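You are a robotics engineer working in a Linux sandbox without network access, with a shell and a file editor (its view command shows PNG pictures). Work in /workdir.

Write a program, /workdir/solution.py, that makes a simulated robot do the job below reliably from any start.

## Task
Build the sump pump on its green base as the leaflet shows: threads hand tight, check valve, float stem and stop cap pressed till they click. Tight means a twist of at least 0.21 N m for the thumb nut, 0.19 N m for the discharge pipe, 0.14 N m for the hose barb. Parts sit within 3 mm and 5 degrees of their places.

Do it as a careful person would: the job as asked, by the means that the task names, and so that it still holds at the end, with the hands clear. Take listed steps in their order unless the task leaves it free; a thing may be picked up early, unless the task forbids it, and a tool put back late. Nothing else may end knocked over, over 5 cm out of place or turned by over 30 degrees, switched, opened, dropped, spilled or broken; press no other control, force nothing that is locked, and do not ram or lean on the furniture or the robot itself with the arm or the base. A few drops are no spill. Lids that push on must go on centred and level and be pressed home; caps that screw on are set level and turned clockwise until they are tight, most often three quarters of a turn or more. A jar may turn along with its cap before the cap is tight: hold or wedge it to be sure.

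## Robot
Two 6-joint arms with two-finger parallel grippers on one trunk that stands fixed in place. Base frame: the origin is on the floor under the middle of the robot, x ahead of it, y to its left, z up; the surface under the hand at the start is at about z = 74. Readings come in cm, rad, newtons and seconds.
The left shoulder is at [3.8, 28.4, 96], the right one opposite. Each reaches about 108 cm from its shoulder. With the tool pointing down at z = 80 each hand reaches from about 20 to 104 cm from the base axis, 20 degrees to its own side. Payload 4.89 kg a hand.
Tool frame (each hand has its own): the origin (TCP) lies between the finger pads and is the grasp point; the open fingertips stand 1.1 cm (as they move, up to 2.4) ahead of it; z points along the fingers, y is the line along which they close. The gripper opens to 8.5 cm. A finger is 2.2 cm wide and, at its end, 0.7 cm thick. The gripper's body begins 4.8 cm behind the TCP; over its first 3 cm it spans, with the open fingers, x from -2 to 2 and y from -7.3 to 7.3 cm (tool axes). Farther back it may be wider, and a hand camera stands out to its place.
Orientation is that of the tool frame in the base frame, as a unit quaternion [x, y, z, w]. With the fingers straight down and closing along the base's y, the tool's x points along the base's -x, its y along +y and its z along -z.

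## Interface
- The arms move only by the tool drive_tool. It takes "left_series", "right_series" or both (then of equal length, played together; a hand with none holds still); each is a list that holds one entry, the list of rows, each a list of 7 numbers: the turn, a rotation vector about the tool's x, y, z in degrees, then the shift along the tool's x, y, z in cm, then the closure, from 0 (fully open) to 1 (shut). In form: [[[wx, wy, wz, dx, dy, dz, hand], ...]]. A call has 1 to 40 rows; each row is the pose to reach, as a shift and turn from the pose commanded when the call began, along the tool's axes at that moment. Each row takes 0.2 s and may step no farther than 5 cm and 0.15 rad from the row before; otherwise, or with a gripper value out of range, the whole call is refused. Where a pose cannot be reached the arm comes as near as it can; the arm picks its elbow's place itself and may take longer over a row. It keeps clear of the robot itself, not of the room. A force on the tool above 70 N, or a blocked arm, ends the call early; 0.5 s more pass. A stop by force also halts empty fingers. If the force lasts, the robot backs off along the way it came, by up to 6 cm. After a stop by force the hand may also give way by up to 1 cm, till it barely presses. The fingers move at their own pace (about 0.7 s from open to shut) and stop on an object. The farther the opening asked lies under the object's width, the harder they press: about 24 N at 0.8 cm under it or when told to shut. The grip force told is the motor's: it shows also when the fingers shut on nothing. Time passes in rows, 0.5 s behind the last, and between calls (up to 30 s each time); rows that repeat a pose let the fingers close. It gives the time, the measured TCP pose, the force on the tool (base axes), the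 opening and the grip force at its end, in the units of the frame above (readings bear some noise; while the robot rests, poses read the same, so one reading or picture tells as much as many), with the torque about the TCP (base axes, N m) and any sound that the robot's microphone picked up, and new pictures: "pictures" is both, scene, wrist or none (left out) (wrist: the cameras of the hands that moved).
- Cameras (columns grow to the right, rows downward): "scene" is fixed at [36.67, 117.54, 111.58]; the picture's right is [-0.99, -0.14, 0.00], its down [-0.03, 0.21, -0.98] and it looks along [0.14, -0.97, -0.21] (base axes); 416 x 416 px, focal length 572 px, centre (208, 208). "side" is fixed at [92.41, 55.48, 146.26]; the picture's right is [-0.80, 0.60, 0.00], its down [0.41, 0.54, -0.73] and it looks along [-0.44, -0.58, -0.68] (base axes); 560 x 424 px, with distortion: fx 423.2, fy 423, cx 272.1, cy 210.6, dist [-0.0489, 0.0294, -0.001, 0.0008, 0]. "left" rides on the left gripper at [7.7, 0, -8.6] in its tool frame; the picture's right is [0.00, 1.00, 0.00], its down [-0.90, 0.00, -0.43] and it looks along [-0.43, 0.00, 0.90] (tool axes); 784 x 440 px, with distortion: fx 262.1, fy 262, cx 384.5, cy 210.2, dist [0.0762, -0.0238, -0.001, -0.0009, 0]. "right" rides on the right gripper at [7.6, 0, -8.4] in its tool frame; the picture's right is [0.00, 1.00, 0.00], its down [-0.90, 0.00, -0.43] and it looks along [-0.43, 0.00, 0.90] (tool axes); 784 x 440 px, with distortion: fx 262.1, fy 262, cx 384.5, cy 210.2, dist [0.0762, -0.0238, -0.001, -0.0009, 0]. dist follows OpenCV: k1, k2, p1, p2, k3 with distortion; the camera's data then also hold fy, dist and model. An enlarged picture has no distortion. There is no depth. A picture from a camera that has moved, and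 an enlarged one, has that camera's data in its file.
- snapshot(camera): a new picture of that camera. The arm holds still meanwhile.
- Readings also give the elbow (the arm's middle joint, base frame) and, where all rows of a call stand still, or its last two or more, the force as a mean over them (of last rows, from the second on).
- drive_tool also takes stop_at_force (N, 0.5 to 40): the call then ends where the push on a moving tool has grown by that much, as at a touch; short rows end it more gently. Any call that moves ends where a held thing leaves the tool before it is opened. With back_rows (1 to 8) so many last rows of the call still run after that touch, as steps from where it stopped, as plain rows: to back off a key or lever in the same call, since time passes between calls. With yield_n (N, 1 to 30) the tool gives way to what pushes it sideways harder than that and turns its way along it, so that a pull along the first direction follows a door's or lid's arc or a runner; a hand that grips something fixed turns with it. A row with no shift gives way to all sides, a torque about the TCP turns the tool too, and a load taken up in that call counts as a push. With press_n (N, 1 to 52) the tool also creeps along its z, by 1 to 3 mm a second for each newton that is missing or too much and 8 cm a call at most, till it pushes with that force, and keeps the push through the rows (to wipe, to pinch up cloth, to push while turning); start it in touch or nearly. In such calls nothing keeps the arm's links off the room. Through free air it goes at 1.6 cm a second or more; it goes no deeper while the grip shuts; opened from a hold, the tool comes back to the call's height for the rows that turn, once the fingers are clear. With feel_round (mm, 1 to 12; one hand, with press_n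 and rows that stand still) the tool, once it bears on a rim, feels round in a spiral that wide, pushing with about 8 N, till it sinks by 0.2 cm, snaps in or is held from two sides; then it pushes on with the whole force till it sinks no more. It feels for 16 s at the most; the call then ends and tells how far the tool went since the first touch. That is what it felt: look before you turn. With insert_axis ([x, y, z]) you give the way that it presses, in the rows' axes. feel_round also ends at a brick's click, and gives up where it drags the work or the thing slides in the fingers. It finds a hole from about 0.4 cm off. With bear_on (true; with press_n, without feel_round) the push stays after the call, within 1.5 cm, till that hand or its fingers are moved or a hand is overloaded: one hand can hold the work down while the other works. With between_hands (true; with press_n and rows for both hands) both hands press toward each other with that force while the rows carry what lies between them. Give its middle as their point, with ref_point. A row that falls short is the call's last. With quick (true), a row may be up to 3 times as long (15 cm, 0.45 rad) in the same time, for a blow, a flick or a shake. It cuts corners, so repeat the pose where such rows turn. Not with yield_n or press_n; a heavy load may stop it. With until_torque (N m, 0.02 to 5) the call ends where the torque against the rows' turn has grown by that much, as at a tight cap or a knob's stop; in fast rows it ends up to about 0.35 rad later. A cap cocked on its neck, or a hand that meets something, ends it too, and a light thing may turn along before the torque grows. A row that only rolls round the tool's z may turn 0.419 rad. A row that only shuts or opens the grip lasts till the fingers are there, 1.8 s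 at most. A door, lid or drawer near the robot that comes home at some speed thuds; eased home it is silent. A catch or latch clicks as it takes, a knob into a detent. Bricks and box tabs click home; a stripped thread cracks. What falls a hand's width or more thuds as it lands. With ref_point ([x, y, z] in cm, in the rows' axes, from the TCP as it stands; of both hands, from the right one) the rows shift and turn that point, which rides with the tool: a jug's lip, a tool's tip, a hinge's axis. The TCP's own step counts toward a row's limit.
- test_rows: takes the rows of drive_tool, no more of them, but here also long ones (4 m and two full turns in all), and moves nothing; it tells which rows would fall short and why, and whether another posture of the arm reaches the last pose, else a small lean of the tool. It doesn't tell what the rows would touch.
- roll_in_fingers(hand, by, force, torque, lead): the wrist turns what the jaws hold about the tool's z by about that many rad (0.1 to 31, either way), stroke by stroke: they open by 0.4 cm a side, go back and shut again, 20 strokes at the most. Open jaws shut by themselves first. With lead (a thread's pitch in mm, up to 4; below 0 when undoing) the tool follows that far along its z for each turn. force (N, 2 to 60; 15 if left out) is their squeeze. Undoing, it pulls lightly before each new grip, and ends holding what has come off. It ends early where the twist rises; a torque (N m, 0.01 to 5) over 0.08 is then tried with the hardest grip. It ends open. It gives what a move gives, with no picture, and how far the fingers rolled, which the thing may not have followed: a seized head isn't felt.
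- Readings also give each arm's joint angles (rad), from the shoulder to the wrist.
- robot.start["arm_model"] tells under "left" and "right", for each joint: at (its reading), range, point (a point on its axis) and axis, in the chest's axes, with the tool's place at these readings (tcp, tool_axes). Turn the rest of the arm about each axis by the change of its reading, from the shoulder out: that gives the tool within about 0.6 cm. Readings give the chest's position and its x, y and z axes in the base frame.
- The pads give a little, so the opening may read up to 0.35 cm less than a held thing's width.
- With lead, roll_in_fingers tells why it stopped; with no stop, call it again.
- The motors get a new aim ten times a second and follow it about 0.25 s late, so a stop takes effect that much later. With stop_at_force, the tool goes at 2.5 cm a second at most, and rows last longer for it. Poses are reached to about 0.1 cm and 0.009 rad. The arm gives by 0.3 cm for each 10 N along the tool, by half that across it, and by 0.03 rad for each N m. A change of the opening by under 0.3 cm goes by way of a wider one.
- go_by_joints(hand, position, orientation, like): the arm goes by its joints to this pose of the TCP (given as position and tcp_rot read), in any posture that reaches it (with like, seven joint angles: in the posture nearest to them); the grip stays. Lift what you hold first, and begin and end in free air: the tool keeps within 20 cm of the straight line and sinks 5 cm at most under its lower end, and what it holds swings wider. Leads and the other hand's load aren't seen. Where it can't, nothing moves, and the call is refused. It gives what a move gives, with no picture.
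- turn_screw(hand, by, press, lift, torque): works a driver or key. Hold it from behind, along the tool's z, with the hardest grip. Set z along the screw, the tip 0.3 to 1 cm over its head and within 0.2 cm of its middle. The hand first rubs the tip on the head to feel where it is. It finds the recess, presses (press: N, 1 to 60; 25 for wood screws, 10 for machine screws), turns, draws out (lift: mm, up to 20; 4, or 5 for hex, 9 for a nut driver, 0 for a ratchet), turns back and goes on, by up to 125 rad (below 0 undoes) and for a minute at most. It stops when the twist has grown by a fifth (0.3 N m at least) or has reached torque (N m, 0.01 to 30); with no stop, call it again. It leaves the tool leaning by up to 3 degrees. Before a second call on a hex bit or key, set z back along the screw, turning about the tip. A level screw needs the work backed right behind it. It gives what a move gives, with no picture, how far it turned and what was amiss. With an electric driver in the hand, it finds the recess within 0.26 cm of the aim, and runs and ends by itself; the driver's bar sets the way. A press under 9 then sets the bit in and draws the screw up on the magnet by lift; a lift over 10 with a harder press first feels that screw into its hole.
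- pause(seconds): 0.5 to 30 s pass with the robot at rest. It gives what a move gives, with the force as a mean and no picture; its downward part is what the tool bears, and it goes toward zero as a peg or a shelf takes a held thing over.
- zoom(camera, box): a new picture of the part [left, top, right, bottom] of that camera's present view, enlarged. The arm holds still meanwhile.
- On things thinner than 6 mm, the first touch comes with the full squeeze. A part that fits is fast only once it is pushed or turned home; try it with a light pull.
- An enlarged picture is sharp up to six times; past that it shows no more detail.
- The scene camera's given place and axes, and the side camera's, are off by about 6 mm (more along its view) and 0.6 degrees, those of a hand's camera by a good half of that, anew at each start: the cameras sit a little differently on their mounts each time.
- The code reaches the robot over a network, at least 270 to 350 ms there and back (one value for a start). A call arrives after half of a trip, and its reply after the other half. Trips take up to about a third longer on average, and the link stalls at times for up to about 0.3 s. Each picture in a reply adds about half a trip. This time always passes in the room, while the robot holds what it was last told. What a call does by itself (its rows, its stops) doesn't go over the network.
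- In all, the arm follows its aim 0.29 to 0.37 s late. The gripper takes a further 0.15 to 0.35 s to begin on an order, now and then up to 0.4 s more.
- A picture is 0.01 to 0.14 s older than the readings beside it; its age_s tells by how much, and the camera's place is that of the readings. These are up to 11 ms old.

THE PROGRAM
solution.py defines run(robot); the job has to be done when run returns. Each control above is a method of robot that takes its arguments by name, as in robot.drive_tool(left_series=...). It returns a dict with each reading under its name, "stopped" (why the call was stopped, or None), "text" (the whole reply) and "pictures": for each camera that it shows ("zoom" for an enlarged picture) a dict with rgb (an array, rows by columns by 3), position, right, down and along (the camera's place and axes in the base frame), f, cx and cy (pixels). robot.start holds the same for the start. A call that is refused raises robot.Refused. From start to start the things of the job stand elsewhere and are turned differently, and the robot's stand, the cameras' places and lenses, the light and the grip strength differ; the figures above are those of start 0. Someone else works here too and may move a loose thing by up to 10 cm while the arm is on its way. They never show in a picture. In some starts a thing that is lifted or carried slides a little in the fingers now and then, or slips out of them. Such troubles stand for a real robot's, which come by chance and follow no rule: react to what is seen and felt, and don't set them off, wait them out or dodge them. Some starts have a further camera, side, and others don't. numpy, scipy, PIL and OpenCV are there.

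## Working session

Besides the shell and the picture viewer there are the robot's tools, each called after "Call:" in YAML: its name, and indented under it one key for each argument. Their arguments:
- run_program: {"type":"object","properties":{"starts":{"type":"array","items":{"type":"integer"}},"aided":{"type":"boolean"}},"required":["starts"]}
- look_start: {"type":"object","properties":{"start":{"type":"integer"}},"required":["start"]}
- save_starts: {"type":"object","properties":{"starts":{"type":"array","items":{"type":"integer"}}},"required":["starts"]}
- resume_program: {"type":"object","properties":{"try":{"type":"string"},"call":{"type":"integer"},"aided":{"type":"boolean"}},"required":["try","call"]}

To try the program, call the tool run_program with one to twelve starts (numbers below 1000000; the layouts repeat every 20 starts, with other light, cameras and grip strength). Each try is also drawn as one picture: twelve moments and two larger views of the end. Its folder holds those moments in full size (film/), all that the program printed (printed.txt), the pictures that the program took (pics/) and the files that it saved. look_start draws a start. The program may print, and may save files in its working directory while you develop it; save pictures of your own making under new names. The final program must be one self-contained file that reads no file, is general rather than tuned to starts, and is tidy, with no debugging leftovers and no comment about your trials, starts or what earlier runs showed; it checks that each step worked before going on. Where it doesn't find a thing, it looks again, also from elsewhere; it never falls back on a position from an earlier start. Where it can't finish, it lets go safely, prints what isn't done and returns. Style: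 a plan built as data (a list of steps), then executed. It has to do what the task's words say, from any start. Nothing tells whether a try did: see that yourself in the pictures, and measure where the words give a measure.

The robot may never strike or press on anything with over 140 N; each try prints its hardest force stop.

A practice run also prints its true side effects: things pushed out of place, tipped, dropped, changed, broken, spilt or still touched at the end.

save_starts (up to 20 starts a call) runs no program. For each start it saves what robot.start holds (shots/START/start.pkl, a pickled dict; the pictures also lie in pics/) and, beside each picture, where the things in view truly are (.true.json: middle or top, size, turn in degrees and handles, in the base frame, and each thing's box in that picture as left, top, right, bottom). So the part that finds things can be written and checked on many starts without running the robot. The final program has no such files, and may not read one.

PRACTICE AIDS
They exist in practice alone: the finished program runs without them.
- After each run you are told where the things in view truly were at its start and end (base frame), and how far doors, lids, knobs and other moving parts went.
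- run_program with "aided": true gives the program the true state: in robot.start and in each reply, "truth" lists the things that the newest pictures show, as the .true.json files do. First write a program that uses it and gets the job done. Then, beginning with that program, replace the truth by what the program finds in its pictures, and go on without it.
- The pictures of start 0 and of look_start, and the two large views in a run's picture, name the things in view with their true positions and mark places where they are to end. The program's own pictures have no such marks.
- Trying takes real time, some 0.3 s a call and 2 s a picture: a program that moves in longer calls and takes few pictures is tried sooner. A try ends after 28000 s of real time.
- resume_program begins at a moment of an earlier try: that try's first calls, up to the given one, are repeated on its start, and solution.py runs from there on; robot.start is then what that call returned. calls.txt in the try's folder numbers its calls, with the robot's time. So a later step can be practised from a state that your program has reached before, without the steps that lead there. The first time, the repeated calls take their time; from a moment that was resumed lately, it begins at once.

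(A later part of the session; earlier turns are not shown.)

```bash
cd /workdir; cat src/c_vision.py src/d_search.py
```

```text
# ---------------------------------------------------------------------------------------------
# Vision
# ---------------------------------------------------------------------------------------------

class View:
    """A picture without distortion, and its camera as corrected for the error of the mount."""

    def __init__(self, pic, frame, mount):
        u, _, vt = np.linalg.svd(np.c_[pic["right"], pic["down"], pic["along"]])
        self.told = frame * Pose(pic["position"], u @ vt)
        self.camera = self.told.nudged(mount)
        self.K = np.array([[pic["f"], 0, pic["cx"]], [0, pic.get("fy", pic["f"]), pic["cy"]], [0, 0, 1]])
        self.rgb = cv2.undistort(pic["rgb"], self.K, np.array(pic["dist"])) if "dist" in pic else pic["rgb"]
        self.size = np.array(self.rgb.shape[1::-1])
        self.log = np.log(cv2.GaussianBlur(self.rgb.astype(np.float32), (0, 0), 0.7) + 15)
        self.blockers = []      # the hand that carries the camera
        self.wood = np.median(self.log[::8, ::8], axis=(0, 1))

    def project(self, points, camera=None):
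        p = (camera or self.camera).inv()(points) @ self.K.T
        return p[..., :2] / np.maximum(p[..., 2:], 1e-3)

    def inside(self, uv, margin=2):
        return ((uv > margin) & (uv < self.size - 1 - margin)).all(-1)

    def sample(self, uv):
        uv = uv.astype(np.float32)
        return cv2.remap(self.log, uv[..., 0], uv[..., 1], cv2.INTER_LINEAR, borderMode=cv2.BORDER_REPLICATE)

    def scale(self, point):
        """Pixels for each cm at that point."""
        return self.K[0, 0] / max(self.camera.inv()(point)[2], 1.0)

    def shows(self, points, blockers=()):
        """Which of the points lie in the picture and are not hidden."""
        seen = self.inside(self.project(points))
        rays = points - self.camera.t
        near = 1 - 0.12 / np.linalg.norm(rays, axis=1)
        for thing in [*self.blockers, *blockers]:
            for body in thing.kind.bodies:
                seen &= body.hit(thing.pose.inv()(self.camera.t), rays @ thing.pose.R) > near
        return seen

    def from_above(self, corner, shape, z, cell):
        """The picture laid flat on the level z: rows run along x from corner, columns along y."""
        axes = np.array([[0, cell, corner[0]], [cell, 0, corner[1]], [0, 0, z]]) - np.outer(self.camera.t, UP)
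        return cv2.warpPerspective(self.log, self.K @ self.camera.R.T @ axes, shape[::-1],
                                   flags=cv2.INTER_LINEAR | cv2.WARP_INVERSE_MAP, borderMode=cv2.BORDER_REPLICATE)


class Trace:
    """The visible edges of a model in one view, each with the picture's contrast across it."""

    def __init__(self, view, kind, pose, blockers, reach):
        self.view = view
        self.scale = view.scale(pose(UP * kind.height / 2))
        eye = pose.inv()(view.camera.t)
        pieces = [piece for body in kind.bodies for piece in body.edges(eye, 5 / self.scale)]
        points, along = (np.vstack(column) for column in zip(*pieces))
        own = view.shows(pose(points), [Thing(kind, pose)])
        points, along = points[own], along[own]
        seen = view.shows(pose(points), blockers) if len(points) else np.zeros(0, bool)
        self.points, along = points[seen], along[seen]
        self.uv = view.project(pose(self.points))
        tangent = unit(view.project(pose(self.points + 0.01 * along)) - self.uv)
        self.normal = tangent @ [[0, 1], [-1, 0]]
        self.reach = int(reach * self.scale) + 3
        self.contrast = np.zeros((len(self.points), 2 * self.reach + 1))
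        if len(self.points):
            across = self.uv[:, None] + np.arange(-self.reach - 1, self.reach + 2)[:, None] * self.normal[:, None]
            a, b, c = (view.sample(across + s * tangent[:, None]) for s in (-2, 0, 2))
            mean = (a + b + c) / 3
            self.contrast = np.maximum(np.linalg.norm(mean[:, 2:] - mean[:, :-2], axis=-1) / 2
                                       - np.linalg.norm(a - c, axis=-1)[:, 1:-1] / 4, 0)

    def offsets(self, pose, camera=None):
        """How many pixels each edge point moves across its edge if the model stands at pose."""
        return ((self.view.project(pose(self.points), camera) - self.uv) * self.normal).sum(-1)

    def support(self, offsets):
        """How well the picture bears the edges out, summed, for each row of offsets."""
        index = np.clip(np.rint(offsets).astype(int) + self.reach, 0, 2 * self.reach)
        contrast = self.contrast[np.arange(len(self.points)), index]
        return (contrast / (contrast + 0.04)).sum(-1)

    def nearest(self, spread):
        """Offset and weight of the picture's edge next to each point; spread is in pixels."""
        c = self.contrast
        peak = (c[:, 1:-1] >= c[:, :-2]) & (c[:, 1:-1] > c[:, 2:])
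        where = np.arange(1 - self.reach, self.reach)
        weight = peak * c[:, 1:-1] / (c[:, 1:-1] + 0.03)
        row, best = np.arange(len(c)), (weight * np.exp(-0.5 * (where / spread) ** 2)).argmax(1)
        left, middle, right = (c[row, best + k] for k in range(3))
        return where[best] + 0.5 * (left - right) / np.minimum(left - 2 * middle + right, -1e-6), weight[row, best]

    def agreement(self):
        """The share of the edge points that have an edge of the picture on them."""
        tolerance = max(1.0, 0.035 * self.scale)
        offset, weight = self.nearest(tolerance)
        return float(np.mean((abs(offset) < tolerance) * np.minimum(weight * 2.5, 1))) if len(offset) else 0.0


class Freedom:
    """How a pose may change: by up to three shifts and three turns in the axes of a frame."""

    def __init__(self, pose, spans, frame=None):
        self.pose, self.frame = pose, frame or pose
        self.spans = np.diag(np.array(spans, float))[np.flatnonzero(spans)]
        self.none = np.zeros(len(self.spans))

    def __call__(self, shares):
        return self.frame.nudged(shares @ self.spans) * self.frame.inv() * self.pose


def slide(views, kind, blockers, freedom):
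    """The pose at which the edges match best, searched on a grid over the whole freedom."""
    ways = np.eye(len(freedom.none))
    outer = kind.hoops[:, :3] + np.outer(kind.hoops[:, 3], (1, 0, 0))
    travel = np.array([np.linalg.norm(freedom(way)(outer) - freedom.pose(outer), axis=1).max() for way in ways])
    traces = [Trace(view, kind, freedom.pose, blockers, np.linalg.norm(travel)) for view in views]
    counts = np.clip(travel * max(t.scale for t in traces) / 1.2, 3, 30 if len(ways) < 3 else 10).astype(int)
    shares = np.stack(np.meshgrid(*[np.linspace(-1, 1, 2 * n + 1) for n in counts]), -1).reshape(-1, len(ways))
    support = sum(t.support(shares @ np.array([t.offsets(freedom(0.1 * way)) / 0.1 for way in ways])) for t in traces)
    return freedom(shares[np.argmax(support - 1e-3 * (shares ** 2).sum(1))])


def edge_errors(traces, spread):
    """A function of pose and mount that tells how far the model's edges lie off those in the pictures."""
    aims = [t.nearest(max(1.0, spread * t.scale)) for t in traces]

    def errors(pose, mount=None):
        return np.concatenate([
            weight * np.arcsinh((t.offsets(pose, None if mount is None else t.view.told.nudged(mount)) - aim)
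                                / max(0.5, spread * t.scale / 3))
            for t, (aim, weight) in zip(traces, aims)])

    return errors


def refine(views, kind, blockers, freedom):
    """The pose fitted closely to the edges next to it."""
    x = freedom.none
    for spread in (0.12, 0.06, 0.03):
        errors = edge_errors([Trace(view, kind, freedom(x), blockers, 2 * spread) for view in views], spread)
        x = least_squares(lambda x: np.r_[errors(freedom(x)), 3 * x], x, loss="soft_l1", max_nfev=12).x
    return freedom(x)


def calibrate(views, base):
    """The error of the camera's mount and the pose of the base, from views of it from several sides."""
    spans = np.array([0.3, 0.3, 0.3, 0.008, 0.008, 0.008, 1, 1, 0.3, 0.05])

    def unpack(x):
        return upright(base.t + (x * spans)[6:9], base.yaw + (x * spans)[9]), (x * spans)[:6]

    poses = [slide([view], BASE, [], Freedom(base, (1.2, 1.2, 0, 0, 0, 0), view.camera)) for view in views]
    x = np.zeros(len(spans))
    for spread in (0.15, 0.1, 0.06, 0.03, 0.03):
        errors = edge_errors([Trace(view, BASE, pose, [], 2 * spread) for view, pose in zip(views, poses)], spread)
        x = least_squares(lambda x: np.r_[errors(*unpack(x)), 3 * x], x, loss="soft_l1", max_nfev=12).x
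        pose, mount = unpack(x)
        poses = [pose] * len(views)
        for view in views:
            view.camera = view.told.nudged(mount)
    return pose, mount


def agreement(views, kind, pose, blockers):
    """The share of the model's visible edges that the views bear out, and how many points that is."""
    traces = [Trace(view, kind, pose, blockers, 0.1) for view in views]
    count = sum(len(t.points) for t in traces)
    return sum(t.agreement() * len(t.points) for t in traces) / max(count, 1), count


CELL = 0.1

# Against the wood of the bench, in logs: lightness, red over green, green over blue.
COLOURS = {
    "green": ((-1.5, -1.0, -0.4), (0.5, -0.3, 0.1)),
    "brass": ((-0.9, -0.07, 0.12), (0.9, 0.24, 0.6)),
    "orange": ((-1.2, 0.15, -0.25), (0.4, 0.9, 0.45)),
    "yellow": ((-0.7, -0.15, 0.55), (1.0, 0.2, 1.3)),
    "red": ((-0.9, 0.35, -0.35), (0.6, 1.0, -0.05)),
    "blue": ((-0.9, -0.8, -0.9), (0.4, -0.22, -0.4)),
    "black": ((-1.5, -0.25, -0.35), (-0.1, -0.05, -0.14)),
    "grey": ((-0.7, -0.26, -0.4), (0.5, -0.05, -0.17)),
    "pale": ((-0.5, -0.25, -0.35), (1.3, 0.05, -0.05)),
    "white": ((0.0, -0.25, -0.35), (1.3, -0.02, -0.05)),
}
SHINY = ("brass", "yellow")


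def colour_fit(view, log, colour):
    """From 0 to 1, how well pixels of the view have that colour; glare may be anything shiny."""
    tint = (log - view.wood) @ np.array([[1 / 3, 1, 0], [1 / 3, -1, 1], [1 / 3, 0, -1]], np.float32)
    low, high = COLOURS[colour]
    off = np.maximum(np.maximum(low - tint, tint - high), 0) / (0.25, 0.06, 0.07)
    return np.maximum(np.exp(-0.5 * (off ** 2).sum(-1)), 0.8 * (log[..., 0] > np.log(258)) * (colour in SHINY))


def ring_kernel(radius):
    """A thin ring on the grid with weights that sum to one, and the angle of each cell."""
    n = int(radius / CELL) + 3
    x, y = np.mgrid[-n:n + 1, -n:n + 1]
    ring = np.exp(-0.5 * (np.hypot(x, y) - radius / CELL) ** 2)
    return ring / ring.sum(), np.arctan2(y, x)


def likeness_map(view, kind, corner, shape, foot):
    """For each cell of a level grid, how well the rims and the colour of a part standing there show."""
    rims = np.zeros(shape, np.float32)
    for radius, z in kind.rings:
        flat = view.from_above(corner, shape, foot + z, CELL)
        gx, gy = (cv2.Sobel(flat, cv2.CV_32F, *order, scale=1 / 8) for order in ((0, 1), (1, 0)))
        size = np.sqrt((gx * gx + gy * gy).sum(-1))
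        weight = 1 / ((size + 0.002) * (size + 0.03))
        ring, angle = ring_kernel(radius)
        for field, part in ((gx * gx - gy * gy, np.cos(2 * angle)), (2 * gx * gy, np.sin(2 * angle))):
            rims += cv2.filter2D(field.sum(-1) * weight, -1, ring * part)
    radius, z = kind.patch
    colour = colour_fit(view, view.from_above(corner, shape, foot + z, CELL), kind.colour)
    return rims / len(kind.rings) * (0.15 + cv2.filter2D(colour, -1, ring_kernel(radius)[0]))


def colour_share(views, kind, pose, blockers):
    """How well the part's colour shows where it should."""
    points = pose(circle(0, 0, kind.patch[1], kind.patch[0], 0.2)[0] if pose.tilt < 0.1 else kind.points)
    fits = [colour_fit(view, view.sample(view.project(points)[None])[0], kind.colour)[view.shows(points, blockers)]
            for view in views]
    return float(np.mean(np.concatenate(fits))) if sum(map(len, fits)) else 0.0


def lengthwise(view, kind, pose):
    """A long part turned so that it lies along the streak of its colour."""
    turns = [upright(pose.t, yaw) for yaw in np.radians(np.arange(-90, 90, 3))]
    spots = [(x, y, kind.height) for x in (-6.8, -5, -3.5, 3.5, 5, 6.8) for y in (-2, -1, 1, 2)]
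    fit = colour_fit(view, view.sample(view.project(np.array([turn(spots) for turn in turns]))), kind.colour)
    return turns[np.argmax(fit.mean(1))]


def locate(views, kind, pose, blockers, span):
    """A part fitted to the views by shifts and turns on the level from a guess, and a score from 0 to 1."""
    turn, level = 0.1 if kind is YOKE or pose.tilt > 0.1 else 0, Pose(pose(UP * kind.height / 2))
    pose = slide(views, kind, blockers, Freedom(pose, (span, span, 0, 0, 0, turn), level))
    pose = refine(views, kind, blockers, Freedom(pose, (0.5, 0.5, 0, 0, 0, turn), level))
    share, count = agreement(views, kind, pose, blockers)
    return pose, share * count / (count + 15) * (0.3 + 0.7 * colour_share(views, kind, pose, blockers))


def sightings(views, kind, low, high, bench, blockers):
    """The likeliest places of such a part between two corners on the bench, as (score, thing)."""
    shape = tuple(((np.array(high) - low) / CELL).astype(int))
    foot, top, guesses = bench + kind.rests_at, kind.rings[0][1] * UP, []
    for view in views:
        likeness = likeness_map(view, kind, low, shape, foot)
        cells = np.argwhere((likeness == maximum_filter(likeness, 15)) & (likeness > 0.08))
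        places = np.c_[low + cells * CELL, np.full(len(cells), foot)]
        shown = view.shows(places + top)
        guesses += [(likeness[tuple(cell)], place, view) for cell, place in zip(cells[shown], places[shown])]
    found, tried = [], []
    guesses.sort(key=lambda guess: -guess[0])
    for likeness, place, view in guesses:
        if len(tried) < 5 and likeness > 0.45 * guesses[0][0] and all(np.linalg.norm(place - t) > 0.8 for t in tried):
            tried.append(place)
            pose = lengthwise(view, kind, Pose(place)) if kind is YOKE else Pose(place)
            showing = [v for v in views if v.shows(pose([top]))[0]]
            pose, score = locate(showing, kind, pose, blockers, 0.3)
            found.append((score, Thing(kind, pose)))
    return found


def leaflet_in(views, base, blockers):
    """The leaflet, which leans away behind the base: its foot has paper behind it and none before it."""
    grid = np.mgrid[10:36:0.5, -44:44:0.5, 0:1].reshape(3, -1).T
    paper = np.zeros(len(grid))
    for view in views:
        fit = colour_fit(view, view.sample(view.project(base(grid))[None])[0], LEAFLET.colour)
        paper += view.shows(base(grid), blockers) * (fit - 0.4)
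    paper = paper.clip(-0.4, 0.6).reshape(52, -1)
    strip = np.mgrid[0.3:1.4:0.5, -21:21.1:1, 0:1].reshape(3, -1).T

    def contrast(foot):
        behind, before = (map_coordinates(paper, (foot(side * strip)[:, :2] - grid[0, :2]).T * 2, order=1) for side in (1, -1))
        return behind.mean() - 0.5 * before.mean()

    feet = product(np.arange(15, 28, 0.5), range(-16, 17), np.radians(range(-12, 13, 2)))
    return Thing(LEAFLET, base * max((upright((x, y, 0), yaw) for x, y, yaw in feet), key=contrast) * tipped(0.5))


def block_in(views, stem):
    """The block in which the stem stands."""
    poses = [upright(stem.pose.t - STEM.rests_at * UP, yaw) for yaw in np.radians(range(-45, 45, 3))]
    return Thing(BLOCK, max(poses, key=lambda pose: agreement(views, BLOCK, pose, [stem])[0]))


def label_bearing(views, motor, blockers):
    """The angle from the motor's -x to its label, which shows as a light band on the blue, or None."""
    angles = np.radians(np.arange(-180, 180))
    out = np.c_[-np.cos(angles), -np.sin(angles), 0 * angles]
    points = np.array([motor.pose(4.22 * out + z * UP) for z in (5.2, 2.5, 5.55, 2.1)])
    evidence = np.zeros(len(angles))
    for view in views:
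        band = np.array([1, 1, -1, -1]) @ view.sample(view.project(points))[..., 0] / 2
        facing = (unit(view.camera.t - points[0]) * (out @ motor.pose.R.T)).sum(1).clip(0)
        evidence += facing * view.shows(points[0], blockers) * np.clip(band / 0.15 - 1, -1, 1)
    score = sum(np.roll(evidence, k) for k in range(-41, 42))
    note("label", score.max(), np.argmax(score) - 180)
    return angles[np.argmax(score)] if score.max() > 3 else None
```

```bash
cd /workdir; cat src/e_arm.py src/f_site.py
```

```text
# ---------------------------------------------------------------------------------------------
# The arms
# ---------------------------------------------------------------------------------------------

OPEN = 8.5
DOWN = np.diag([-1.0, 1.0, -1.0])


class Trouble(Exception):
    """Something did not go as it should."""


def pointing_down(place, yaw):
    return upright(place, yaw) * Pose(R=DOWN)


def tip_lead(gap):
    """How far the fingertips stand ahead of the TCP at this opening."""
    return np.sqrt(5.7 ** 2 - (gap / 2 - 0.55) ** 2) - 3.28


@cache
def hand(gap, camera=False):
    """The gripper at this opening, in the tool frame."""
    y, tip = gap / 2, tip_lead(gap)
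    finger = [((-1.1, y, tip - 3.75), (1.1, y + 0.72, tip)),
              ((-1.1, y, tip - 3.75), (1.1, y + 1.4, tip - 0.6)),
              ((-1.45, y, tip - 4.3), (1.45, y + 1.8, tip - 3.7)),
              ((-1.45, y / 2, tip - 5.4), (1.45, min(y + 3.4, 7.4), tip - 4.2)),
              ((-1.45, 0, tip - 7.0), (1.45, min(y + 4.6, 7.4), tip - 5.4)),
              ((-1.45, 0, -9.3), (1.45, 6.3 + y / 4, tip - 7.0))]
    fixed = [((-2.0, -4.2, -10.0), (2.0, 4.2, -4.8)), ((-5.4, -1.6, -11.8), (-3.0, 1.6, -8.2)),
             *[((-a, -b, -19.0), (a, b, -10.0)) for a, b in ((3.7, 1.4), (2.8, 2.8), (1.4, 3.7))],
             *[((3.3, -1.3, -12.5), (9.6, 1.3, -8.2))] * camera]
    return Kind("hand", [Slab(np.multiply(a, (1, s, 1)), np.multiply(b, (1, s, 1))) for a, b in finger for s in (-1, 1)]
                + [Slab(a, b) for a, b in fixed])


class Arm:
    """One arm with its gripper and its camera."""

    def __init__(self, robot, side):
        self.robot, self.side = robot, side
        self.sign = 1 if side == "left" else -1
        model = robot.start["arm_model"][side]
        joint = np.array(model["point"])
        across = np.array(model["axis"][1])
        self.shoulder = joint[0] + robot.start["chest position"]
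        self.inset = abs((joint[6] - joint[0]) @ across)
        self.links = sum(np.linalg.norm(np.cross(joint[b] - joint[a], across)) for a, b in ((1, 3), (3, 4)))
        self.wrist = np.linalg.norm((joint[6] - joint[5])[:2]), joint[5][2] - model["tcp"][2]
        self.opening = OPEN             # the gap asked of the fingers
        self.clicked = False
        self.frame = Pose()             # takes this arm's readings into the frame that both arms share
        self.bias = np.zeros(3)         # by how much the tool's place as the camera has it differs from the reading
        self.mount = np.zeros(6)        # error of the camera's mount
        self.wood = None                # colour of the bench in this camera
        self.load = None                # the thing in the fingers, with its pose in the tool frame
        self.lens = robot.start["pictures"][side]
        self.read(robot.start)
        self.aim = self.tool            # the pose last commanded, from which rows count
        self.eye = self.tool.inv() * View(self.lens, self.frame, self.mount).told

    def read(self, reply):
        self.reply = reply
        self.tool = self.frame * Pose(self.get("position") + self.bias, Rot.from_quat(self.get("tcp_rot")).as_matrix())
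        self.gap = self.get("finger_gap")
        self.clicked |= any(sound in str(reply.get("heard")) for sound in ("snap", "click"))
        return reply

    def get(self, name):
        return self.reply.get(f"{self.side}_{name}")

    @property
    def carried(self):
        """The thing in the fingers, where it now is."""
        return Thing(self.load.kind, self.tool * self.load.pose)

    @property
    def outline(self):
        """Points all over the hand and its load, in the tool frame."""
        return np.vstack([hand(self.gap, camera=True).points, *([self.load.points] if self.load else [])])

    def heading(self, place):
        """The direction in which the arm points when its wrist is at that place."""
        x, y = (place - self.shoulder)[:2]
        return np.arctan2(y, x) + self.sign * np.arcsin(min(self.inset / np.hypot(x, y), 1))

    def wrist_at(self, pose):
        """The middles of the three housings of the wrist at that pose, from the tool back to the forearm."""
        outer = pose.t - self.wrist[1] * pose.R[:, 2]
        heading = self.heading(outer)
        across = np.array([-np.sin(heading), np.cos(heading), 0])
        middle = outer - self.wrist[0] * unit(np.cross(pose.R[:, 2], across))
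        return np.array([outer, middle, middle + self.sign * self.inset * across])

    def roll(self, pose):
        """The turn of the last joint at that pose."""
        outer, middle, _ = self.wrist_at(pose)
        x, y, _ = (middle - outer) @ pose.R
        return np.arctan2(y, x)

    def slack(self, pose):
        """By how much the arm could still stretch at that pose."""
        return self.links - np.linalg.norm(self.wrist_at(pose)[2] - self.shoulder)

    def within_reach(self, pose):
        """The pose, leant back about the foot of its load as far as the arm needs to reach it."""
        pivot = pose(self.load.pose.t) if self.load else pose.t
        back = unit(np.cross(pose.t - self.shoulder, UP))
        for lean in np.arange(0, 0.6, 0.01):
            leant = pose.turned(lean * back, pivot)
            if self.slack(leant) > 0.7:
                break
        return leant

    def path(self, a, b, step):
        """Poses for rows from a to b that keep the last joint off its end and the arm within its reach."""
        turn = self.roll(b) + self.heading(b.t) - self.roll(a) - self.heading(a.t)
        turn += wrap(b.yaw - a.yaw - turn)
        lean = Rot.from_matrix(b.R @ a.turned(turn * UP, a.t).R.T).as_rotvec()
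        n = 6 * (int(max(np.linalg.norm(b.t - a.t) / step, np.hypot(turn, np.linalg.norm(lean)) / 0.13)) + 1)
        fine = [self.within_reach(a.turned(s * turn * UP, a.t).turned(s * lean, a.t).shifted(s * (b.t - a.t)))
                for s in np.arange(1, n + 1) / n]
        poses = [a]
        for pose, after in zip(fine, fine[1:]):
            if np.linalg.norm(after.t - poses[-1].t) > step or after.angle_to(poses[-1]) > 0.135:
                poses.append(pose)
        return poses[1:] + fine[-1:]

    def play(self, rows, **options):
        """One call; a row is a shift and a turn in the tool's axes, and a gap. Returns why it stopped, or None."""
        series = [[*np.degrees(row[3:6]).tolist(), *map(float, row[:3]), float(np.clip(1 - row[6] / OPEN, 0, 1))]
                  for row in rows]
        poses = [self.aim] + [self.aim.nudged(row) for row in rows]
        stopped = self.read(self.robot.drive_tool(**{f"{self.side}_series": [series]}, **options))["stopped"]
        self.aim = poses[-1]
        note("err", (self.tool.t - self.aim.t), np.degrees(Rot.from_matrix(self.tool.R @ self.aim.R.T).as_rotvec()))
        if "now the measured one" in self.reply["text"]:
            self.aim = self.tool
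        elif stopped or "press_n" in options:
            last = Pose(self.tool.t, min(poses, key=lambda pose: np.linalg.norm(pose.t - self.tool.t)).R)
            self.aim = last.turned(wrap(self.tool.yaw - last.yaw) * UP, last.t)
        if self.load and ("left the tool" in str(stopped) or self.gap < self.load.kind.width - 0.7):
            lost, self.load = self.load, None
            raise Trouble(f"the {lost.kind.name} slipped out of the fingers")
        return stopped

    def drive(self, poses, **options):
        """Plays the poses as rows. Returns why it stopped, or None."""
        stopped = None
        while poses and not stopped:
            steps = list(takewhile(lambda step: step.angle_to(Pose()) < 3, [self.aim.inv() * p for p in poses[:40]]))
            poses = poses[len(steps):]
            stopped = self.play([[*s.t, *Rot.from_matrix(s.R).as_rotvec(), self.opening] for s in steps], **options)
        return stopped

    def move(self, *goals, step=4.0, **options):
        """Goes through the goals on straight lines. Returns why it stopped, or None."""
        poses = [self.aim]
        for goal in goals:
            poses += self.path(poses[-1], goal, step)
        return self.drive(poses[1:] + poses[-1:], **options)

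    def go(self, *goals, **options):
        """A move through free air, which nothing should stop. A clear miss is made good."""
        for _ in range(2):
            stopped = self.move(*goals, **options)
            if stopped:
                raise Trouble(f"the {self.side} arm was stopped: {stopped}")
            if np.linalg.norm(self.tool.t - self.aim.t) < 0.45 and self.tool.angle_to(self.aim) < 0.02:
                break
            aim, self.aim, goals = self.aim, self.tool, goals[-1:]
        else:
            if np.linalg.norm(self.tool.t - aim.t) > 1.5:
                raise Trouble(f"the {self.side} arm does not get where it should")

    def settle(self, goal):
        """Goes slowly to a goal close by, and corrects what the fingertips or the foot of the load miss it by."""
        point = self.load.pose.t if self.load else np.zeros(3)
        self.go(goal, step=0.5)
        for share in (0.8, 0.5, 0.3):
            miss = self.tool(point) - self.aim(point)
            lean = Rot.from_matrix(self.tool.R @ self.aim.R.T).as_rotvec()
            if np.linalg.norm(miss[:2]) < 0.07 and abs(miss[2]) < 0.12 and np.linalg.norm(lean) < 0.008:
                break
            self.aim = self.aim.turned(share * lean, self.aim(point)).shifted(share * miss)
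            self.go(goal)

    def bear_down(self, force, rows, **options):
        """Pushes straight down with that force."""
        self.drive([self.aim] * rows, press_n=force, insert_axis=(-UP @ self.aim.R).tolist(), **options)

    def spin(self, angle, shift, rate=0.4, then=None, **options):
        """Rolls the hand about its own axis, and then sets the fingers to a gap. Returns why it stopped, or None."""
        end = np.array([*(shift @ self.aim.R), 0, 0, -angle])
        rows = [[*(share * end), self.opening] for share in np.linspace(0, 1, int(abs(angle) / rate) + 2)[1:]]
        self.opening = self.opening if then is None else then
        return self.play(rows + [[*end, self.opening]], **options)

    def set_gap(self, gap):
        """Opens or shuts the fingers, and waits till they are there or press on something."""
        self.opening = gap
        for _ in range(3):
            before = self.gap
            self.drive([self.aim] * 2)
            if abs(self.gap - max(gap, 0)) < 0.25 or gap < before and self.get("finger_force") > 5:
                break

    def true_eye(self, views, mount):
        """Finds the camera's place on the hand from views with the hand turned in several ways."""
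        self.mount = mount
        turns = np.vstack([np.c_[view.read_tool.R, np.eye(3)] for view in views] + [0.3 * np.eye(6)[2]])
        misses = np.concatenate([view.told.t - view.read_tool(self.eye.t) for view in views] + [[0]])
        change, bias = np.linalg.lstsq(turns, misses, rcond=None)[0].reshape(2, 3)
        note("eye", change, bias, misses - turns @ np.r_[change, bias])
        self.eye, self.bias, self.aim = self.eye.shifted(change), bias, self.aim.shifted(bias)
        self.read(self.reply)

    def picture(self, point, across):
        """An enlarged view of about so many cm round that point."""
        height, width = self.lens["rgb"].shape[:2]
        p = (self.tool * self.eye.nudged(self.mount)).inv()(point)
        half = np.clip(self.lens["f"] * across / 2 / p[2], height / 12, height / 2) * np.array([width / height, 1])
        ray = p[:2] / p[2]
        k1, k2 = self.lens.get("dist", (0, 0))[:2]
        middle = ray * (1 + k1 * (ray @ ray) + k2 * (ray @ ray) ** 2) * self.lens["f"] + (self.lens["cx"], self.lens["cy"])
        middle = np.clip(middle, half, (width, height) - half)
        box = np.rint([*(middle - half), *(middle + half)]).astype(int).tolist()
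        view = View(self.robot.zoom(camera=self.side, box=box)["pictures"]["zoom"], self.frame, self.mount)
        view.read_tool, self.tool = self.tool.shifted(-self.bias), view.told * self.eye.inv()
        self.bias = self.tool.t - view.read_tool.t
        view.blockers = [Thing(hand(self.gap), self.tool)]
        self.wood = view.wood = view.wood if self.wood is None else self.wood
        note_view(self, view)
        return view


# ---------------------------------------------------------------------------------------------
# What stands where, and how the hands get at it
# ---------------------------------------------------------------------------------------------

SPREAD = 1.3        # how much wider than a part the fingers open to take it
LOOSE = 0.8         # how much wider they open to let it go
SQUEEZE = 1.2       # how much narrower they are asked to shut
HOUSING = 5.5       # radius of the housings of the wrist
FLATTEST = 1.1      # the greatest angle between the fingers and the vertical


def grip(kind, turn=0.0, lean=0.0):
    """A pose of the tool that holds a part, in the frame of the part."""
    pads = upright((0, 0, 0), turn) * Pose((0, kind.aside, kind.tips + 0.6 + 0.6 * abs(np.sin(lean))))
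    return pads * tipped(lean) * Pose((0, 0, tip_lead(kind.width) - 0.6), DOWN)


def turns_of(kind):
    return np.arange(0, 2 * np.pi, np.pi if kind is YOKE else np.pi / 12)


class Site:
    """The bench with all that is known to be on it."""

    def __init__(self, base):
        self.base = base
        self.bench = base.pose.t[2]
        self.fixtures = []          # things that stay as they are
        self.loose = []             # the parts that are not yet in their places
        self.built = []             # the parts in their places
        self.failed = []            # poses of the tool at which something went wrong

    @property
    def things(self):
        return [self.base, *self.fixtures, *self.built, *self.loose]

    def missing(self):
        """The kinds of the parts whose whereabouts are not known."""
        known = Counter(part.kind for part in self.built + self.loose)
        return list((Counter(step.kind for step in PLAN if step.entry) - known).elements())

    def around(self, place, reach, but=None):
        """The things near a place."""
        return [t for t in self.things
                if t is not but and np.linalg.norm((t.middle - place)[:2]) < reach + t.kind.radius]

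    def hoops(self, but=None):
        """The hoops of all things, and of the other work on both sides of the kit."""
        sides = [straight_hoop(self.base.pose((0, y + np.sign(y) * d, 8 + d)), (0, np.sign(y), 0))
                 for y in (37, -42) for d in range(8)]
        return np.vstack([t.hoops for t in self.things if t is not but] + sides)

    def place_of(self, step):
        return self.base.pose * Pose(step.at)

    def in_the_way(self, step):
        """The hoops of all but what lies right under the fingers at the place of this step."""
        place, hoops = self.place_of(step).t, self.hoops()
        if step.how == "aside":
            return hoops
        off = np.linalg.norm(hoops[:, :2] - place[:2], axis=1)
        under = (off < 8) & (hoops[:, 2] < place[2] + step.kind.tips + step.early + 1)
        return hoops[(off > 1) & ~under]

    def room(self, arm, tool, gap, hoops):
        """How far the hand and the wrist at that pose stay from the hoops and from the bench."""
        points, wrist = hand(gap, camera=True).points, arm.wrist_at(tool)
        return min(clearance(tool(points), hoops, 2.5), clearance(wrist, hoops, HOUSING + 2.5) - HOUSING,
                   tool(points[points[:, 2] < -2])[:, 2].min() - self.bench, wrist[:, 2].min() - HOUSING - self.bench)

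    def strain(self, arm, tool, gap, hoops, rise):
        """How ill a pose suits: for its slant, and for nearness to things and to the ends of the arm's range."""
        slant, roll = np.pi - tool.tilt, abs(arm.roll(tool))
        slack = min(arm.slack(tool.shifted(rise * UP)), arm.wrist_at(tool)[:, 0].min() - 14)
        if slant > FLATTEST or roll > 2.85 or slack < 0:
            return np.inf
        room = self.room(arm, tool, gap, hoops)
        failures = sum(np.linalg.norm(tool.t - pose.t) < 3 and tool.angle_to(pose) < 0.5 for pose in self.failed)
        return np.inf if room < 0.25 else (
            (2.5 - room) ** 2 + 40 * max(0.7 - room, 0) + 0.03 * max(15 - slack, 0) + 20 * max(1.5 - slack, 0)
            + 0.1 * roll + 100 * max(roll - 2.6, 0) + 5 * slant + 4 * slant ** 2 + 6 * failures)

    def ways_to_take(self, arm, part, lean):
        """For each turn of a grip with that lean: its strain, the grip, and the grip kept off the bench."""
        kind, hoops, ways = part.kind, self.hoops(but=part), []
        floor = part.points[:, 2].min() + 0.15
        hoops[hoops[:, 2] < floor, 2] -= 1.5
        for hold in (grip(kind, turn, lean) for turn in turns_of(kind)):
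            tool = part.pose * hold
            tips = tool([(x, y * kind.width / 2, tip_lead(kind.width)) for x in (-1.1, 1.1) for y in (-1.3, 1.3)])
            tool = tool.shifted(UP * max(floor - tips[:, 2].min(), 0))
            if abs(tool.R[2, 1]) < (0.15 if 0.8 < part.pose.tilt < 2.4 else 0.6):
                strain = self.strain(arm, tool, kind.width + SPREAD, hoops, 2.5) + 10 * abs(tool.R[2, 1])
                ways.append((strain, hold, part.pose.inv() * tool))
        return [way for way in ways if way[0] < np.inf]

    def ways_to_leave(self, arm, step, lean):
        """For each turn of a grip with that lean: its strain and the pose of the tool at the place of the step."""
        kind, hoops = step.kind, self.in_the_way(step)
        rest = tipped(step.tilt) * Pose(-UP * kind.height / 2)
        rest = rest.shifted(-UP * rest(kind.points)[:, 2].min())
        tools = [self.place_of(step) * upright((0, 0, 0), turn) * rest * grip(kind, 0, lean) for turn in turns_of(kind)]
        rise = step.entry - step.at[2] - step.early + 1.2
        strains = [self.strain(arm, tool.shifted(step.early * UP), kind.width + LOOSE, hoops, rise) for tool in tools]
        if step.how == "screw":
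            strains = [max(strains[j - k] for k in range(7)) if arm.roll(tool) > -1.2 else np.inf
                       for j, tool in enumerate(tools)]
        return [way for way in zip(strains, tools) if way[0] < np.inf]

    def detours(self, part):
        """Steps that put the part down on a free patch of the bench: upright, or else on its side."""
        kind, hoops = part.kind, self.hoops(but=part)
        spots = np.mgrid[-22:15:2, -28:31:2, 0:1].reshape(3, -1).T
        places = self.base.pose(spots)
        free = abs(cdist(places[:, :2], hoops[:, :2]) - hoops[:, 3]).min(1) - np.hypot(kind.radius, kind.height / 2)
        merit = np.minimum(free, 6) - 0.1 * np.linalg.norm(places - part.middle, axis=1)
        merit[(free < 0.5) | (places[:, 0] < 39)] = -np.inf
        tilts = [] if kind is STEM else [0]
        if part.pose.tilt > 1 and kind.radius < 4.5:
            tilts += [np.pi / 2, -np.pi / 2]
        steps = []
        while len(steps) < 5 * len(tilts) and merit.max() > -np.inf:
            best = spots[np.argmax(merit)]
            steps += [Step("aside", kind, tuple(best), tilt=tilt) for tilt in tilts]
            merit[np.linalg.norm(spots - best, axis=1) < 9] = -np.inf
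        return steps

    def choose(self, arms, step, part):
        """The arm, its grip on the part, the step or the detour that it makes, and the pose in which the part ends."""
        kind, best, least = part.kind, None, np.inf
        leans = sorted(0.2 * np.arange(-15, 16), key=abs)
        for goal, lean, arm in product([step, *self.detours(part)], leans, arms):
            extra = 0.02 * max(-arm.sign * part.pose.t[1], 0) + 0.3 * arms.index(arm)
            if goal is not step:
                extra += 25 if goal.tilt else 10
            elif abs(lean) > (0 if step.how == "screw" else kind.tips / 8):
                continue
            slants = abs(part.pose.tilt - abs(lean)), abs(wrap(goal.tilt + lean))
            if max(slants) > FLATTEST or extra + sum(5 * slant + 4 * slant ** 2 for slant in slants) > least:
                continue
            takes = self.ways_to_take(arm, part, lean)
            leaves = self.ways_to_leave(arm, goal, lean) if takes else []
            for (taken, ideal, hold), (left, tool) in product(takes, leaves):
                cost = extra + taken + left + 0.15 * abs(arm.roll(part.pose * hold) - arm.roll(tool))
                if cost < least:
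                    best, least = (arm, hold, goal, tool * ideal.inv()), cost
        if not best:
            raise Trouble(f"no hand can get at the {kind.name}")
        note("choose", best[0].side, round(least, 2), best[2].how, best[2].at, round(best[2].tilt, 1), "take", np.degrees((part.pose * best[1]).yaw).round(), "leave", np.degrees((best[3] * best[1]).yaw).round(), "slants", round(np.pi - (part.pose * best[1]).tilt, 2), round(np.pi - (best[3] * best[1]).tilt, 2), "slack", best[0].slack(part.pose * best[1]).round(1), best[0].slack(best[3] * best[1]).round(1), "room", self.room(best[0], part.pose * best[1], kind.width + SPREAD, self.hoops(but=part)), self.room(best[0], best[3].shifted(best[2].early * UP) * best[1], kind.width + LOOSE, self.in_the_way(best[2])))
        return best

    def holding(self, arm, step, roll):
        """The pose of the tool that holds the part in its place, with the last joint at that turn."""
        tool = self.place_of(step) * grip(step.kind)
        return tool.turned((roll - arm.roll(tool)) * UP, tool.t)

    def sweep(self, arm, step, near):
        """The turns of the last joint between which the hand can roll about the part; the range next to near."""
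        rolls, hoops = np.linspace(-2.8, 2.8, 57), self.in_the_way(step)
        room = np.array([self.room(arm, self.holding(arm, step, roll), step.kind.width + LOOSE, hoops) for roll in rolls])
        clear = room > min(0.7, room.max() - 0.1)
        ranges = np.cumsum(~clear)[clear]
        note("sweep", rolls[clear][ranges == ranges[np.argmin(abs(rolls[clear] - near))]][[0, -1]], room[::4])
        return rolls[clear][ranges == ranges[np.argmin(abs(rolls[clear] - near))]][[0, -1]]

    def side_grip(self, arm, part):
        """A pose from which the hand holds a standing part low down and from the side, or None."""
        hoops = self.hoops()
        hoops = hoops[np.linalg.norm(hoops[:, :2] - part.pose.t[:2], axis=1) > 1]
        tools = [part.pose * grip(replace(part.kind, tips=part.kind.tips - 1), turn, -1.05)
                 for turn in np.radians(range(0, 360, 5))]
        strains = [max(self.strain(arm, tool.nudged([0, 0, -back, 0, 0, 0]), part.kind.width + SPREAD, hoops, 0)
                       for back in (0, 5)) + 4 * tool.R[0, 2] ** 2 for tool in tools]
        note("side grip", min(strains), tools[np.argmin(strains)].R[:, 2], self.room(arm, tools[np.argmin(strains)], part.kind.width + SPREAD, hoops))
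        return tools[np.argmin(strains)] if min(strains) < np.inf else None

    def low_road(self, arm, *goals):
        """Poses that take the load up, over and to above the last goal, no higher than the things on the way ask."""
        outline, hoops = arm.outline, self.hoops()
        poses, heights = [arm.aim], []
        for goal in goals:
            poses += arm.path(poses[-1], goal, 2.0)
        for pose in poses:
            low = pose.shifted(UP * (self.bench + 4 - pose(outline)[:, 2].min()))
            rise = max(headroom(low(outline), hoops, 2.0), headroom(arm.wrist_at(low), hoops, HOUSING + 2))
            heights.append(low.t[2] + rise)
        heights[0], heights[-1] = max(heights[0], arm.aim.t[2] + 1), max(heights[-1], goals[-1].t[2])
        heights = maximum_filter(heights, 3)
        heights = np.minimum(np.maximum.accumulate(heights), np.maximum.accumulate(heights[::-1])[::-1])
        return [pose.shifted(UP * (height - pose.t[2])) for pose, height in zip(poses, heights)]

    def road(self, arm, goal):
        """The straight way for the load, or one round the front of the pump if that keeps it lower."""
        straight = self.low_road(arm, goal)
        halfway = straight[len(straight) // 2]
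        side = np.sign(arm.aim.t[1] - self.base.pose.t[1])
        corners = [Pose(self.base.pose((-15, y * side, 10)), halfway.R) for y in (13, -13)]
        roads = straight, self.low_road(arm, *corners, goal), self.low_road(arm, corners[1], goal)
        return min(roads, key=lambda road: sum(((pose(arm.load.pose.t)[2] - self.bench) / 8) ** 2 + 0.3 for pose in road))
```

```bash
cd /workdir; sed -n 1,260p src/g_job.py
```

```text
# ---------------------------------------------------------------------------------------------
# The job
# ---------------------------------------------------------------------------------------------

SURE = 0.33         # the least score at which a part counts as seen
CLEAR = 21.5        # height over the bench at which nothing of the kit is in the way
TRIES = 10          # for each step


class Job:
    def __init__(self, robot):
        self.arms = [Arm(robot, "left"), Arm(robot, "right")]
        self.arm = self.arms[0]     # the one at work; the other waits aside
        self.bench = 74.0
        self.site = None
        self.origin = None          # where the load was taken from
        self.holder = None          # the right hand, while it holds a part of the work

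    # -- Moving -------------------------------------------------------------------------------

    @property
    def other(self):
        return self.arms[1 - self.arms.index(self.arm)]

    def lifted(self, pose):
        """The pose, raised till the hand is clear of the kit."""
        lowest = min(pose(self.arm.outline)[:, 2].min(), self.arm.wrist_at(pose)[:, 2].min() - HOUSING)
        return pose.shifted(UP * max(self.bench + CLEAR - lowest, 0))

    def travel(self, goal):
        """Takes the empty hand up and across, to the goal or to above it."""
        self.arm.go(self.lifted(self.arm.aim), self.lifted(goal))

    def carry(self, pose):
        """Takes the load low and gently to that pose, or to as far above it as the things round it ask for."""
        self.arm.go(*self.site.road(self.arm, pose * self.arm.load.pose.inv()), step=2.1)

    def park(self):
        rest = pointing_down((45, 52 * self.arm.sign, self.bench + 36), 0)
        if np.linalg.norm(self.arm.tool.t - rest.t) > 3:
            self.travel(rest)

    def employ(self, arm):
        """Makes this the arm at work, with the other one out of its way."""
        self.arm = arm
        self.arm = self.other
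        self.park()
        self.arm = arm

    # -- Looking ------------------------------------------------------------------------------

    def overview(self, x, y):
        """A wide picture of the bench from high above that place."""
        self.arm.opening = OPEN
        self.travel(pointing_down((x, y, self.bench + 36), -self.arm.sign * np.pi / 2))
        return self.arm.picture(self.arm.tool((0, 0, 36)), 37)

    def close_look(self, thing, margin=3):
        return self.arm.picture(thing.middle, 2 * thing.kind.radius + 0.6 * thing.kind.height + margin)

    def look_from(self, centre, yaw, lean, distance, across):
        """A picture of that point, with the hand turned by yaw and leant to the side of its camera."""
        self.arm.opening = OPEN
        self.travel(upright(centre, yaw) * tipped(-lean) * Pose((0, 0, distance), DOWN))
        return self.arm.picture(centre, across)

    def looks_round(self, centre, distance, across):
        """Pictures of that point from three sides, one after the other."""
        heading = self.arm.heading(centre)
        for roll in np.copysign(2.1, self.arm.roll(self.arm.aim)) * np.array([1, 0, -1]):
            yield self.look_from(centre, heading + roll, 0.25, distance, across)

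    def find_base(self):
        """Finds the base and trues the camera on it. Returns its pose as this arm has it, and a wide view."""
        arm = self.arm
        for x, y in ((58, 5), (70, 15), (50, -10), (50, 25), (66, -5)):
            view = self.overview(x, y * arm.sign)
            found = sightings([view], BASE, np.array([40.0, -30.0]), (90, 30), self.bench, [])
            note("base", [(round(s, 2), t.pose.t) for s, t in found])
            score, base = max(found, key=lambda f: f[0], default=(0, None))
            if score > SURE:
                sides = np.radians([(-90 * arm.sign, 0), (0, 15), (45 * arm.sign, -15), (90 * arm.sign, 0)])
                views = [self.look_from(base.pose(UP * 4), yaw, lean, 21, 19) for yaw, lean in sides]
                pose, mount = calibrate(views, base.pose)
                note("calibrated", pose.t, np.degrees(pose.yaw), mount, agreement(views, BASE, pose, []))
                if agreement(views, BASE, pose, [])[0] > 0.6:
                    arm.true_eye(views, mount)
                    return pose, view
        raise Trouble(f"the {arm.side} camera does not find the green base")

    def survey(self):
        """Trues both arms on the base and finds what stands round it."""
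        views = []
        for arm in self.arms:
            self.employ(arm)
            pose, first = self.find_base()
            site = self.site = self.site or Site(Thing(BASE, pose))
            x, y, self.bench = site.base.pose.t
            arm.frame = site.base.pose * pose.inv()
            arm.tool, arm.aim = arm.frame * arm.tool, arm.frame * arm.aim
            first.camera = arm.frame * first.told.nudged(arm.mount)
            views += [first] + [self.overview(x + dx, y + dy * arm.sign) for dx, dy in ((5, 18), (-12, 20))]
        self.gather(views, site.missing())
        site.fixtures = [leaflet_in(views, site.base.pose, site.things)]
        self.find_strays()
        site.fixtures += [block_in(views, part) for part in site.loose if part.kind is STEM]

    def gather(self, views, kinds):
        """Seeks standing parts of these kinds in the views, and takes the best that do not overlap as loose."""
        site = self.site
        low, high = site.base.pose.t[:2] + (-36, -44), site.base.pose.t[:2] + (32, 38)
        found = [f for kind in dict.fromkeys(kinds) for f in sightings(views, kind, low, high, self.bench, [site.base])]
        for score, part in sorted(found, key=lambda f: -f[0]):
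            others = np.vstack([t.hoops for t in site.things])
            inside = np.linalg.norm(others[:, :2] - part.pose.t[:2], axis=1) < others[:, 3] + 0.5
            if score > SURE and part.kind in site.missing() and not inside.any():
                note("found", part.kind.name, round(score, 2), part.pose.t)
                site.loose.append(part)

    def still_there(self, view, part, span):
        """Measures a loose part anew, and tells whether it is where it was."""
        pose, score = locate([view], part.kind, part.pose, self.site.around(part.middle, 8, but=part), span)
        note("look", part.kind.name, round(score, 2), pose.t - part.pose.t)
        note_fit(view, part.kind, pose)
        if score > SURE:
            part.pose = pose
        return score > SURE

    def seek(self, kind):
        """Looks for a part that is not known: first where it was last seen, then all over the bench."""
        x, y = self.site.base.pose.t[:2]
        spots = [self.arm.tool.t[:2] + d for d in ((0, 0), (-8, 8), (8, -8))]
        count = len(self.site.missing())
        for sx, sy in spots + [(x + dx, y + dy) for dy in (-24, -8, 8, 24) for dx in (-16, 6)]:
            if sy * self.arm.sign < -12:
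                self.employ(self.other)
            self.gather([self.overview(min(sx, x + 8), sy)], [kind])
            if len(self.site.missing()) < count:
                return
        raise Trouble(f"the {kind.name} is not to be seen")

    def find_strays(self):
        for kind in self.site.missing():
            self.seek(kind)

    # -- Taking a part ------------------------------------------------------------------------

    def confirm(self, part, margin, span):
        if not self.still_there(self.close_look(part, margin), part, span):
            self.site.loose.remove(part)
            raise Trouble(f"the {part.kind.name} was not where it had been")

    def descend(self, tool):
        """Feels its way down with open fingers to a grip."""
        arm = self.arm
        if arm.move(tool.shifted(UP), tool.shifted(0.25 * UP), step=0.5, stop_at_force=5):
            raise Trouble("the fingers met something on their way down")
        arm.aim = arm.aim.shifted(0.6 * (arm.tool.t - arm.aim.t))
        arm.move(tool, stop_at_force=5)

    def take(self, part, hold):
        """Grips a loose part."""
        arm, kind, site = self.arm, part.kind, self.site
        arm.opening = kind.width + SPREAD
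        self.travel(part.pose * hold)
        self.confirm(part, 11, 0.8)
        site.failed.append(part.pose * hold)
        above = part.points[:, 2].max() + 2.5 - (part.pose * hold)((0, 0, tip_lead(kind.width)))[2]
        arm.go((part.pose * hold).shifted(UP * above), step=2.5)
        self.confirm(part, 3, 0.3)
        self.descend(part.pose * hold)
        arm.set_gap(kind.width - SQUEEZE)
        if not (-0.45 < arm.gap - kind.width < 0.3 and self.still_there(self.close_look(part), part, 0.3)):
            raise Trouble(f"the fingers did not shut on the {kind.name}")
        site.failed.pop()
        site.loose.remove(part)
        arm.load, self.origin = Thing(kind, arm.tool.inv() * part.pose), part.pose
        note("held", arm.load.pose.t - hold.inv().t)

    # -- Bringing it to its place -------------------------------------------------------------

    def measure_grip(self, view):
        """Looks whether the part has slid in the fingers, and if so measures how it sits now."""
        arm = self.arm
        kind, blockers = arm.load.kind, self.site.around(arm.tool.t, 8)
        pose = slide([view], kind, blockers, Freedom(arm.carried.pose, (0.2, 0, 0.6, 0, 0, 0), arm.tool))
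        pose = refine([view], kind, blockers, Freedom(pose, (0.1, 0.1, 0.1, 0.01, 0.03, 0), arm.tool))
        before, after = (agreement([view], kind, p, blockers)[0] for p in (arm.carried.pose, pose))
        note("in hand", before, after, "moved", (arm.tool.inv() * pose).t - arm.load.pose.t, np.degrees(Rot.from_matrix((arm.tool.inv() * pose).R @ arm.load.pose.R.T).as_rotvec()))
        note_fit(view, kind, arm.carried.pose)
        if after > before + 0.15:
            arm.load.pose = arm.tool.inv() * pose
            note_fit(view, kind, pose)

    def measure_seat(self, view, step, seat):
        """The seat as the work shows it in this view."""
        target = next((t for t in self.site.built if t.kind is step.onto), self.site.base)
        blockers = [self.arm.carried, *self.site.around(seat.t, 8, but=target)]
        pose = refine([view], target.kind, blockers, Freedom(target.pose, (0.2, 0.2, 0, 0, 0, 0)))
        share, count = agreement([view], target.kind, pose, blockers)
        note("seat", round(share, 2), count, pose.t - target.pose.t)
        note_fit(view, target.kind, pose, blockers)
        return seat.shifted(pose.t - target.pose.t) if share > SURE and count > 30 else seat

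    def bring(self, step, seat):
        """Carries the part to just above its entry. Returns the seat as measured there."""
        arm, above = self.arm, seat.shifted(UP * (step.entry - step.at[2] + 1.5))
        self.carry(above)
        if arm.carried.pose.t[2] > above.t[2] + 3:
            self.measure_grip(self.close_look(arm.carried))
            arm.go(Pose((*above.t[:2], arm.carried.pose.t[2]), above.R) * arm.load.pose.inv(),
                   above * arm.load.pose.inv(), step=1.5)
        view = self.close_look(arm.carried, 7)
        self.measure_grip(view)
        return self.measure_seat(view, step, seat)

    def lower(self, step, seat):
        """Lowers the part till it bears where it should."""
        def at(height):
            return seat.shifted(height * UP) * arm.load.pose.inv()

        def too_high():
            return (arm.carried.pose.t - seat.t)[2] > step.early + step.catch + 0.3

        arm = self.arm
        arm.clicked = False
        arm.settle(at(min(step.entry + 0.5 - step.at[2], (arm.carried.pose.t - seat.t)[2])))
        note("over", arm.carried.pose.t - seat.t)
        arm.move(at(step.early if step.early else -0.3), step=0.25, stop_at_force=8)
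        note("lowered", arm.carried.pose.t - seat.t)
        if too_high():
            arm.bear_down(12, 3, feel_round=3)
            note("felt", arm.carried.pose.t - seat.t)
        if too_high():
            raise Trouble(f"the {step.kind.name} does not go into its place")

    def let_go(self, kind):
        """Opens the fingers and draws them up from the part."""
        arm = self.arm
        arm.load = None
        arm.set_gap(kind.width + LOOSE)
        arm.go(arm.aim.shifted(UP * 1.5), step=0.5)
        arm.go(arm.aim.shifted(UP * (kind.height - kind.tips + 2)), step=2)

    def put_down(self, pose):
        """Sets the load down at that pose, outside the work. Unless it stands, it has to be sought anew."""
        arm, kind = self.arm, self.arm.load.kind
        self.carry(pose.shifted(UP * 2))
        self.measure_grip(self.close_look(arm.carried))
        tool = pose * arm.load.pose.inv()
        arm.go(tool.shifted(UP * (arm.aim.t[2] - tool.t[2])))
        arm.move(tool.shifted(-0.3 * UP), step=0.5, stop_at_force=4)
        self.let_go(kind)
        if pose.tilt < 0.1:
            self.site.loose.append(Thing(kind, pose))

    def inspect(self, step, seat):
        """Looks whether the part sits in its place."""
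        kind = step.kind
        view = self.close_look(Thing(kind, seat))
```

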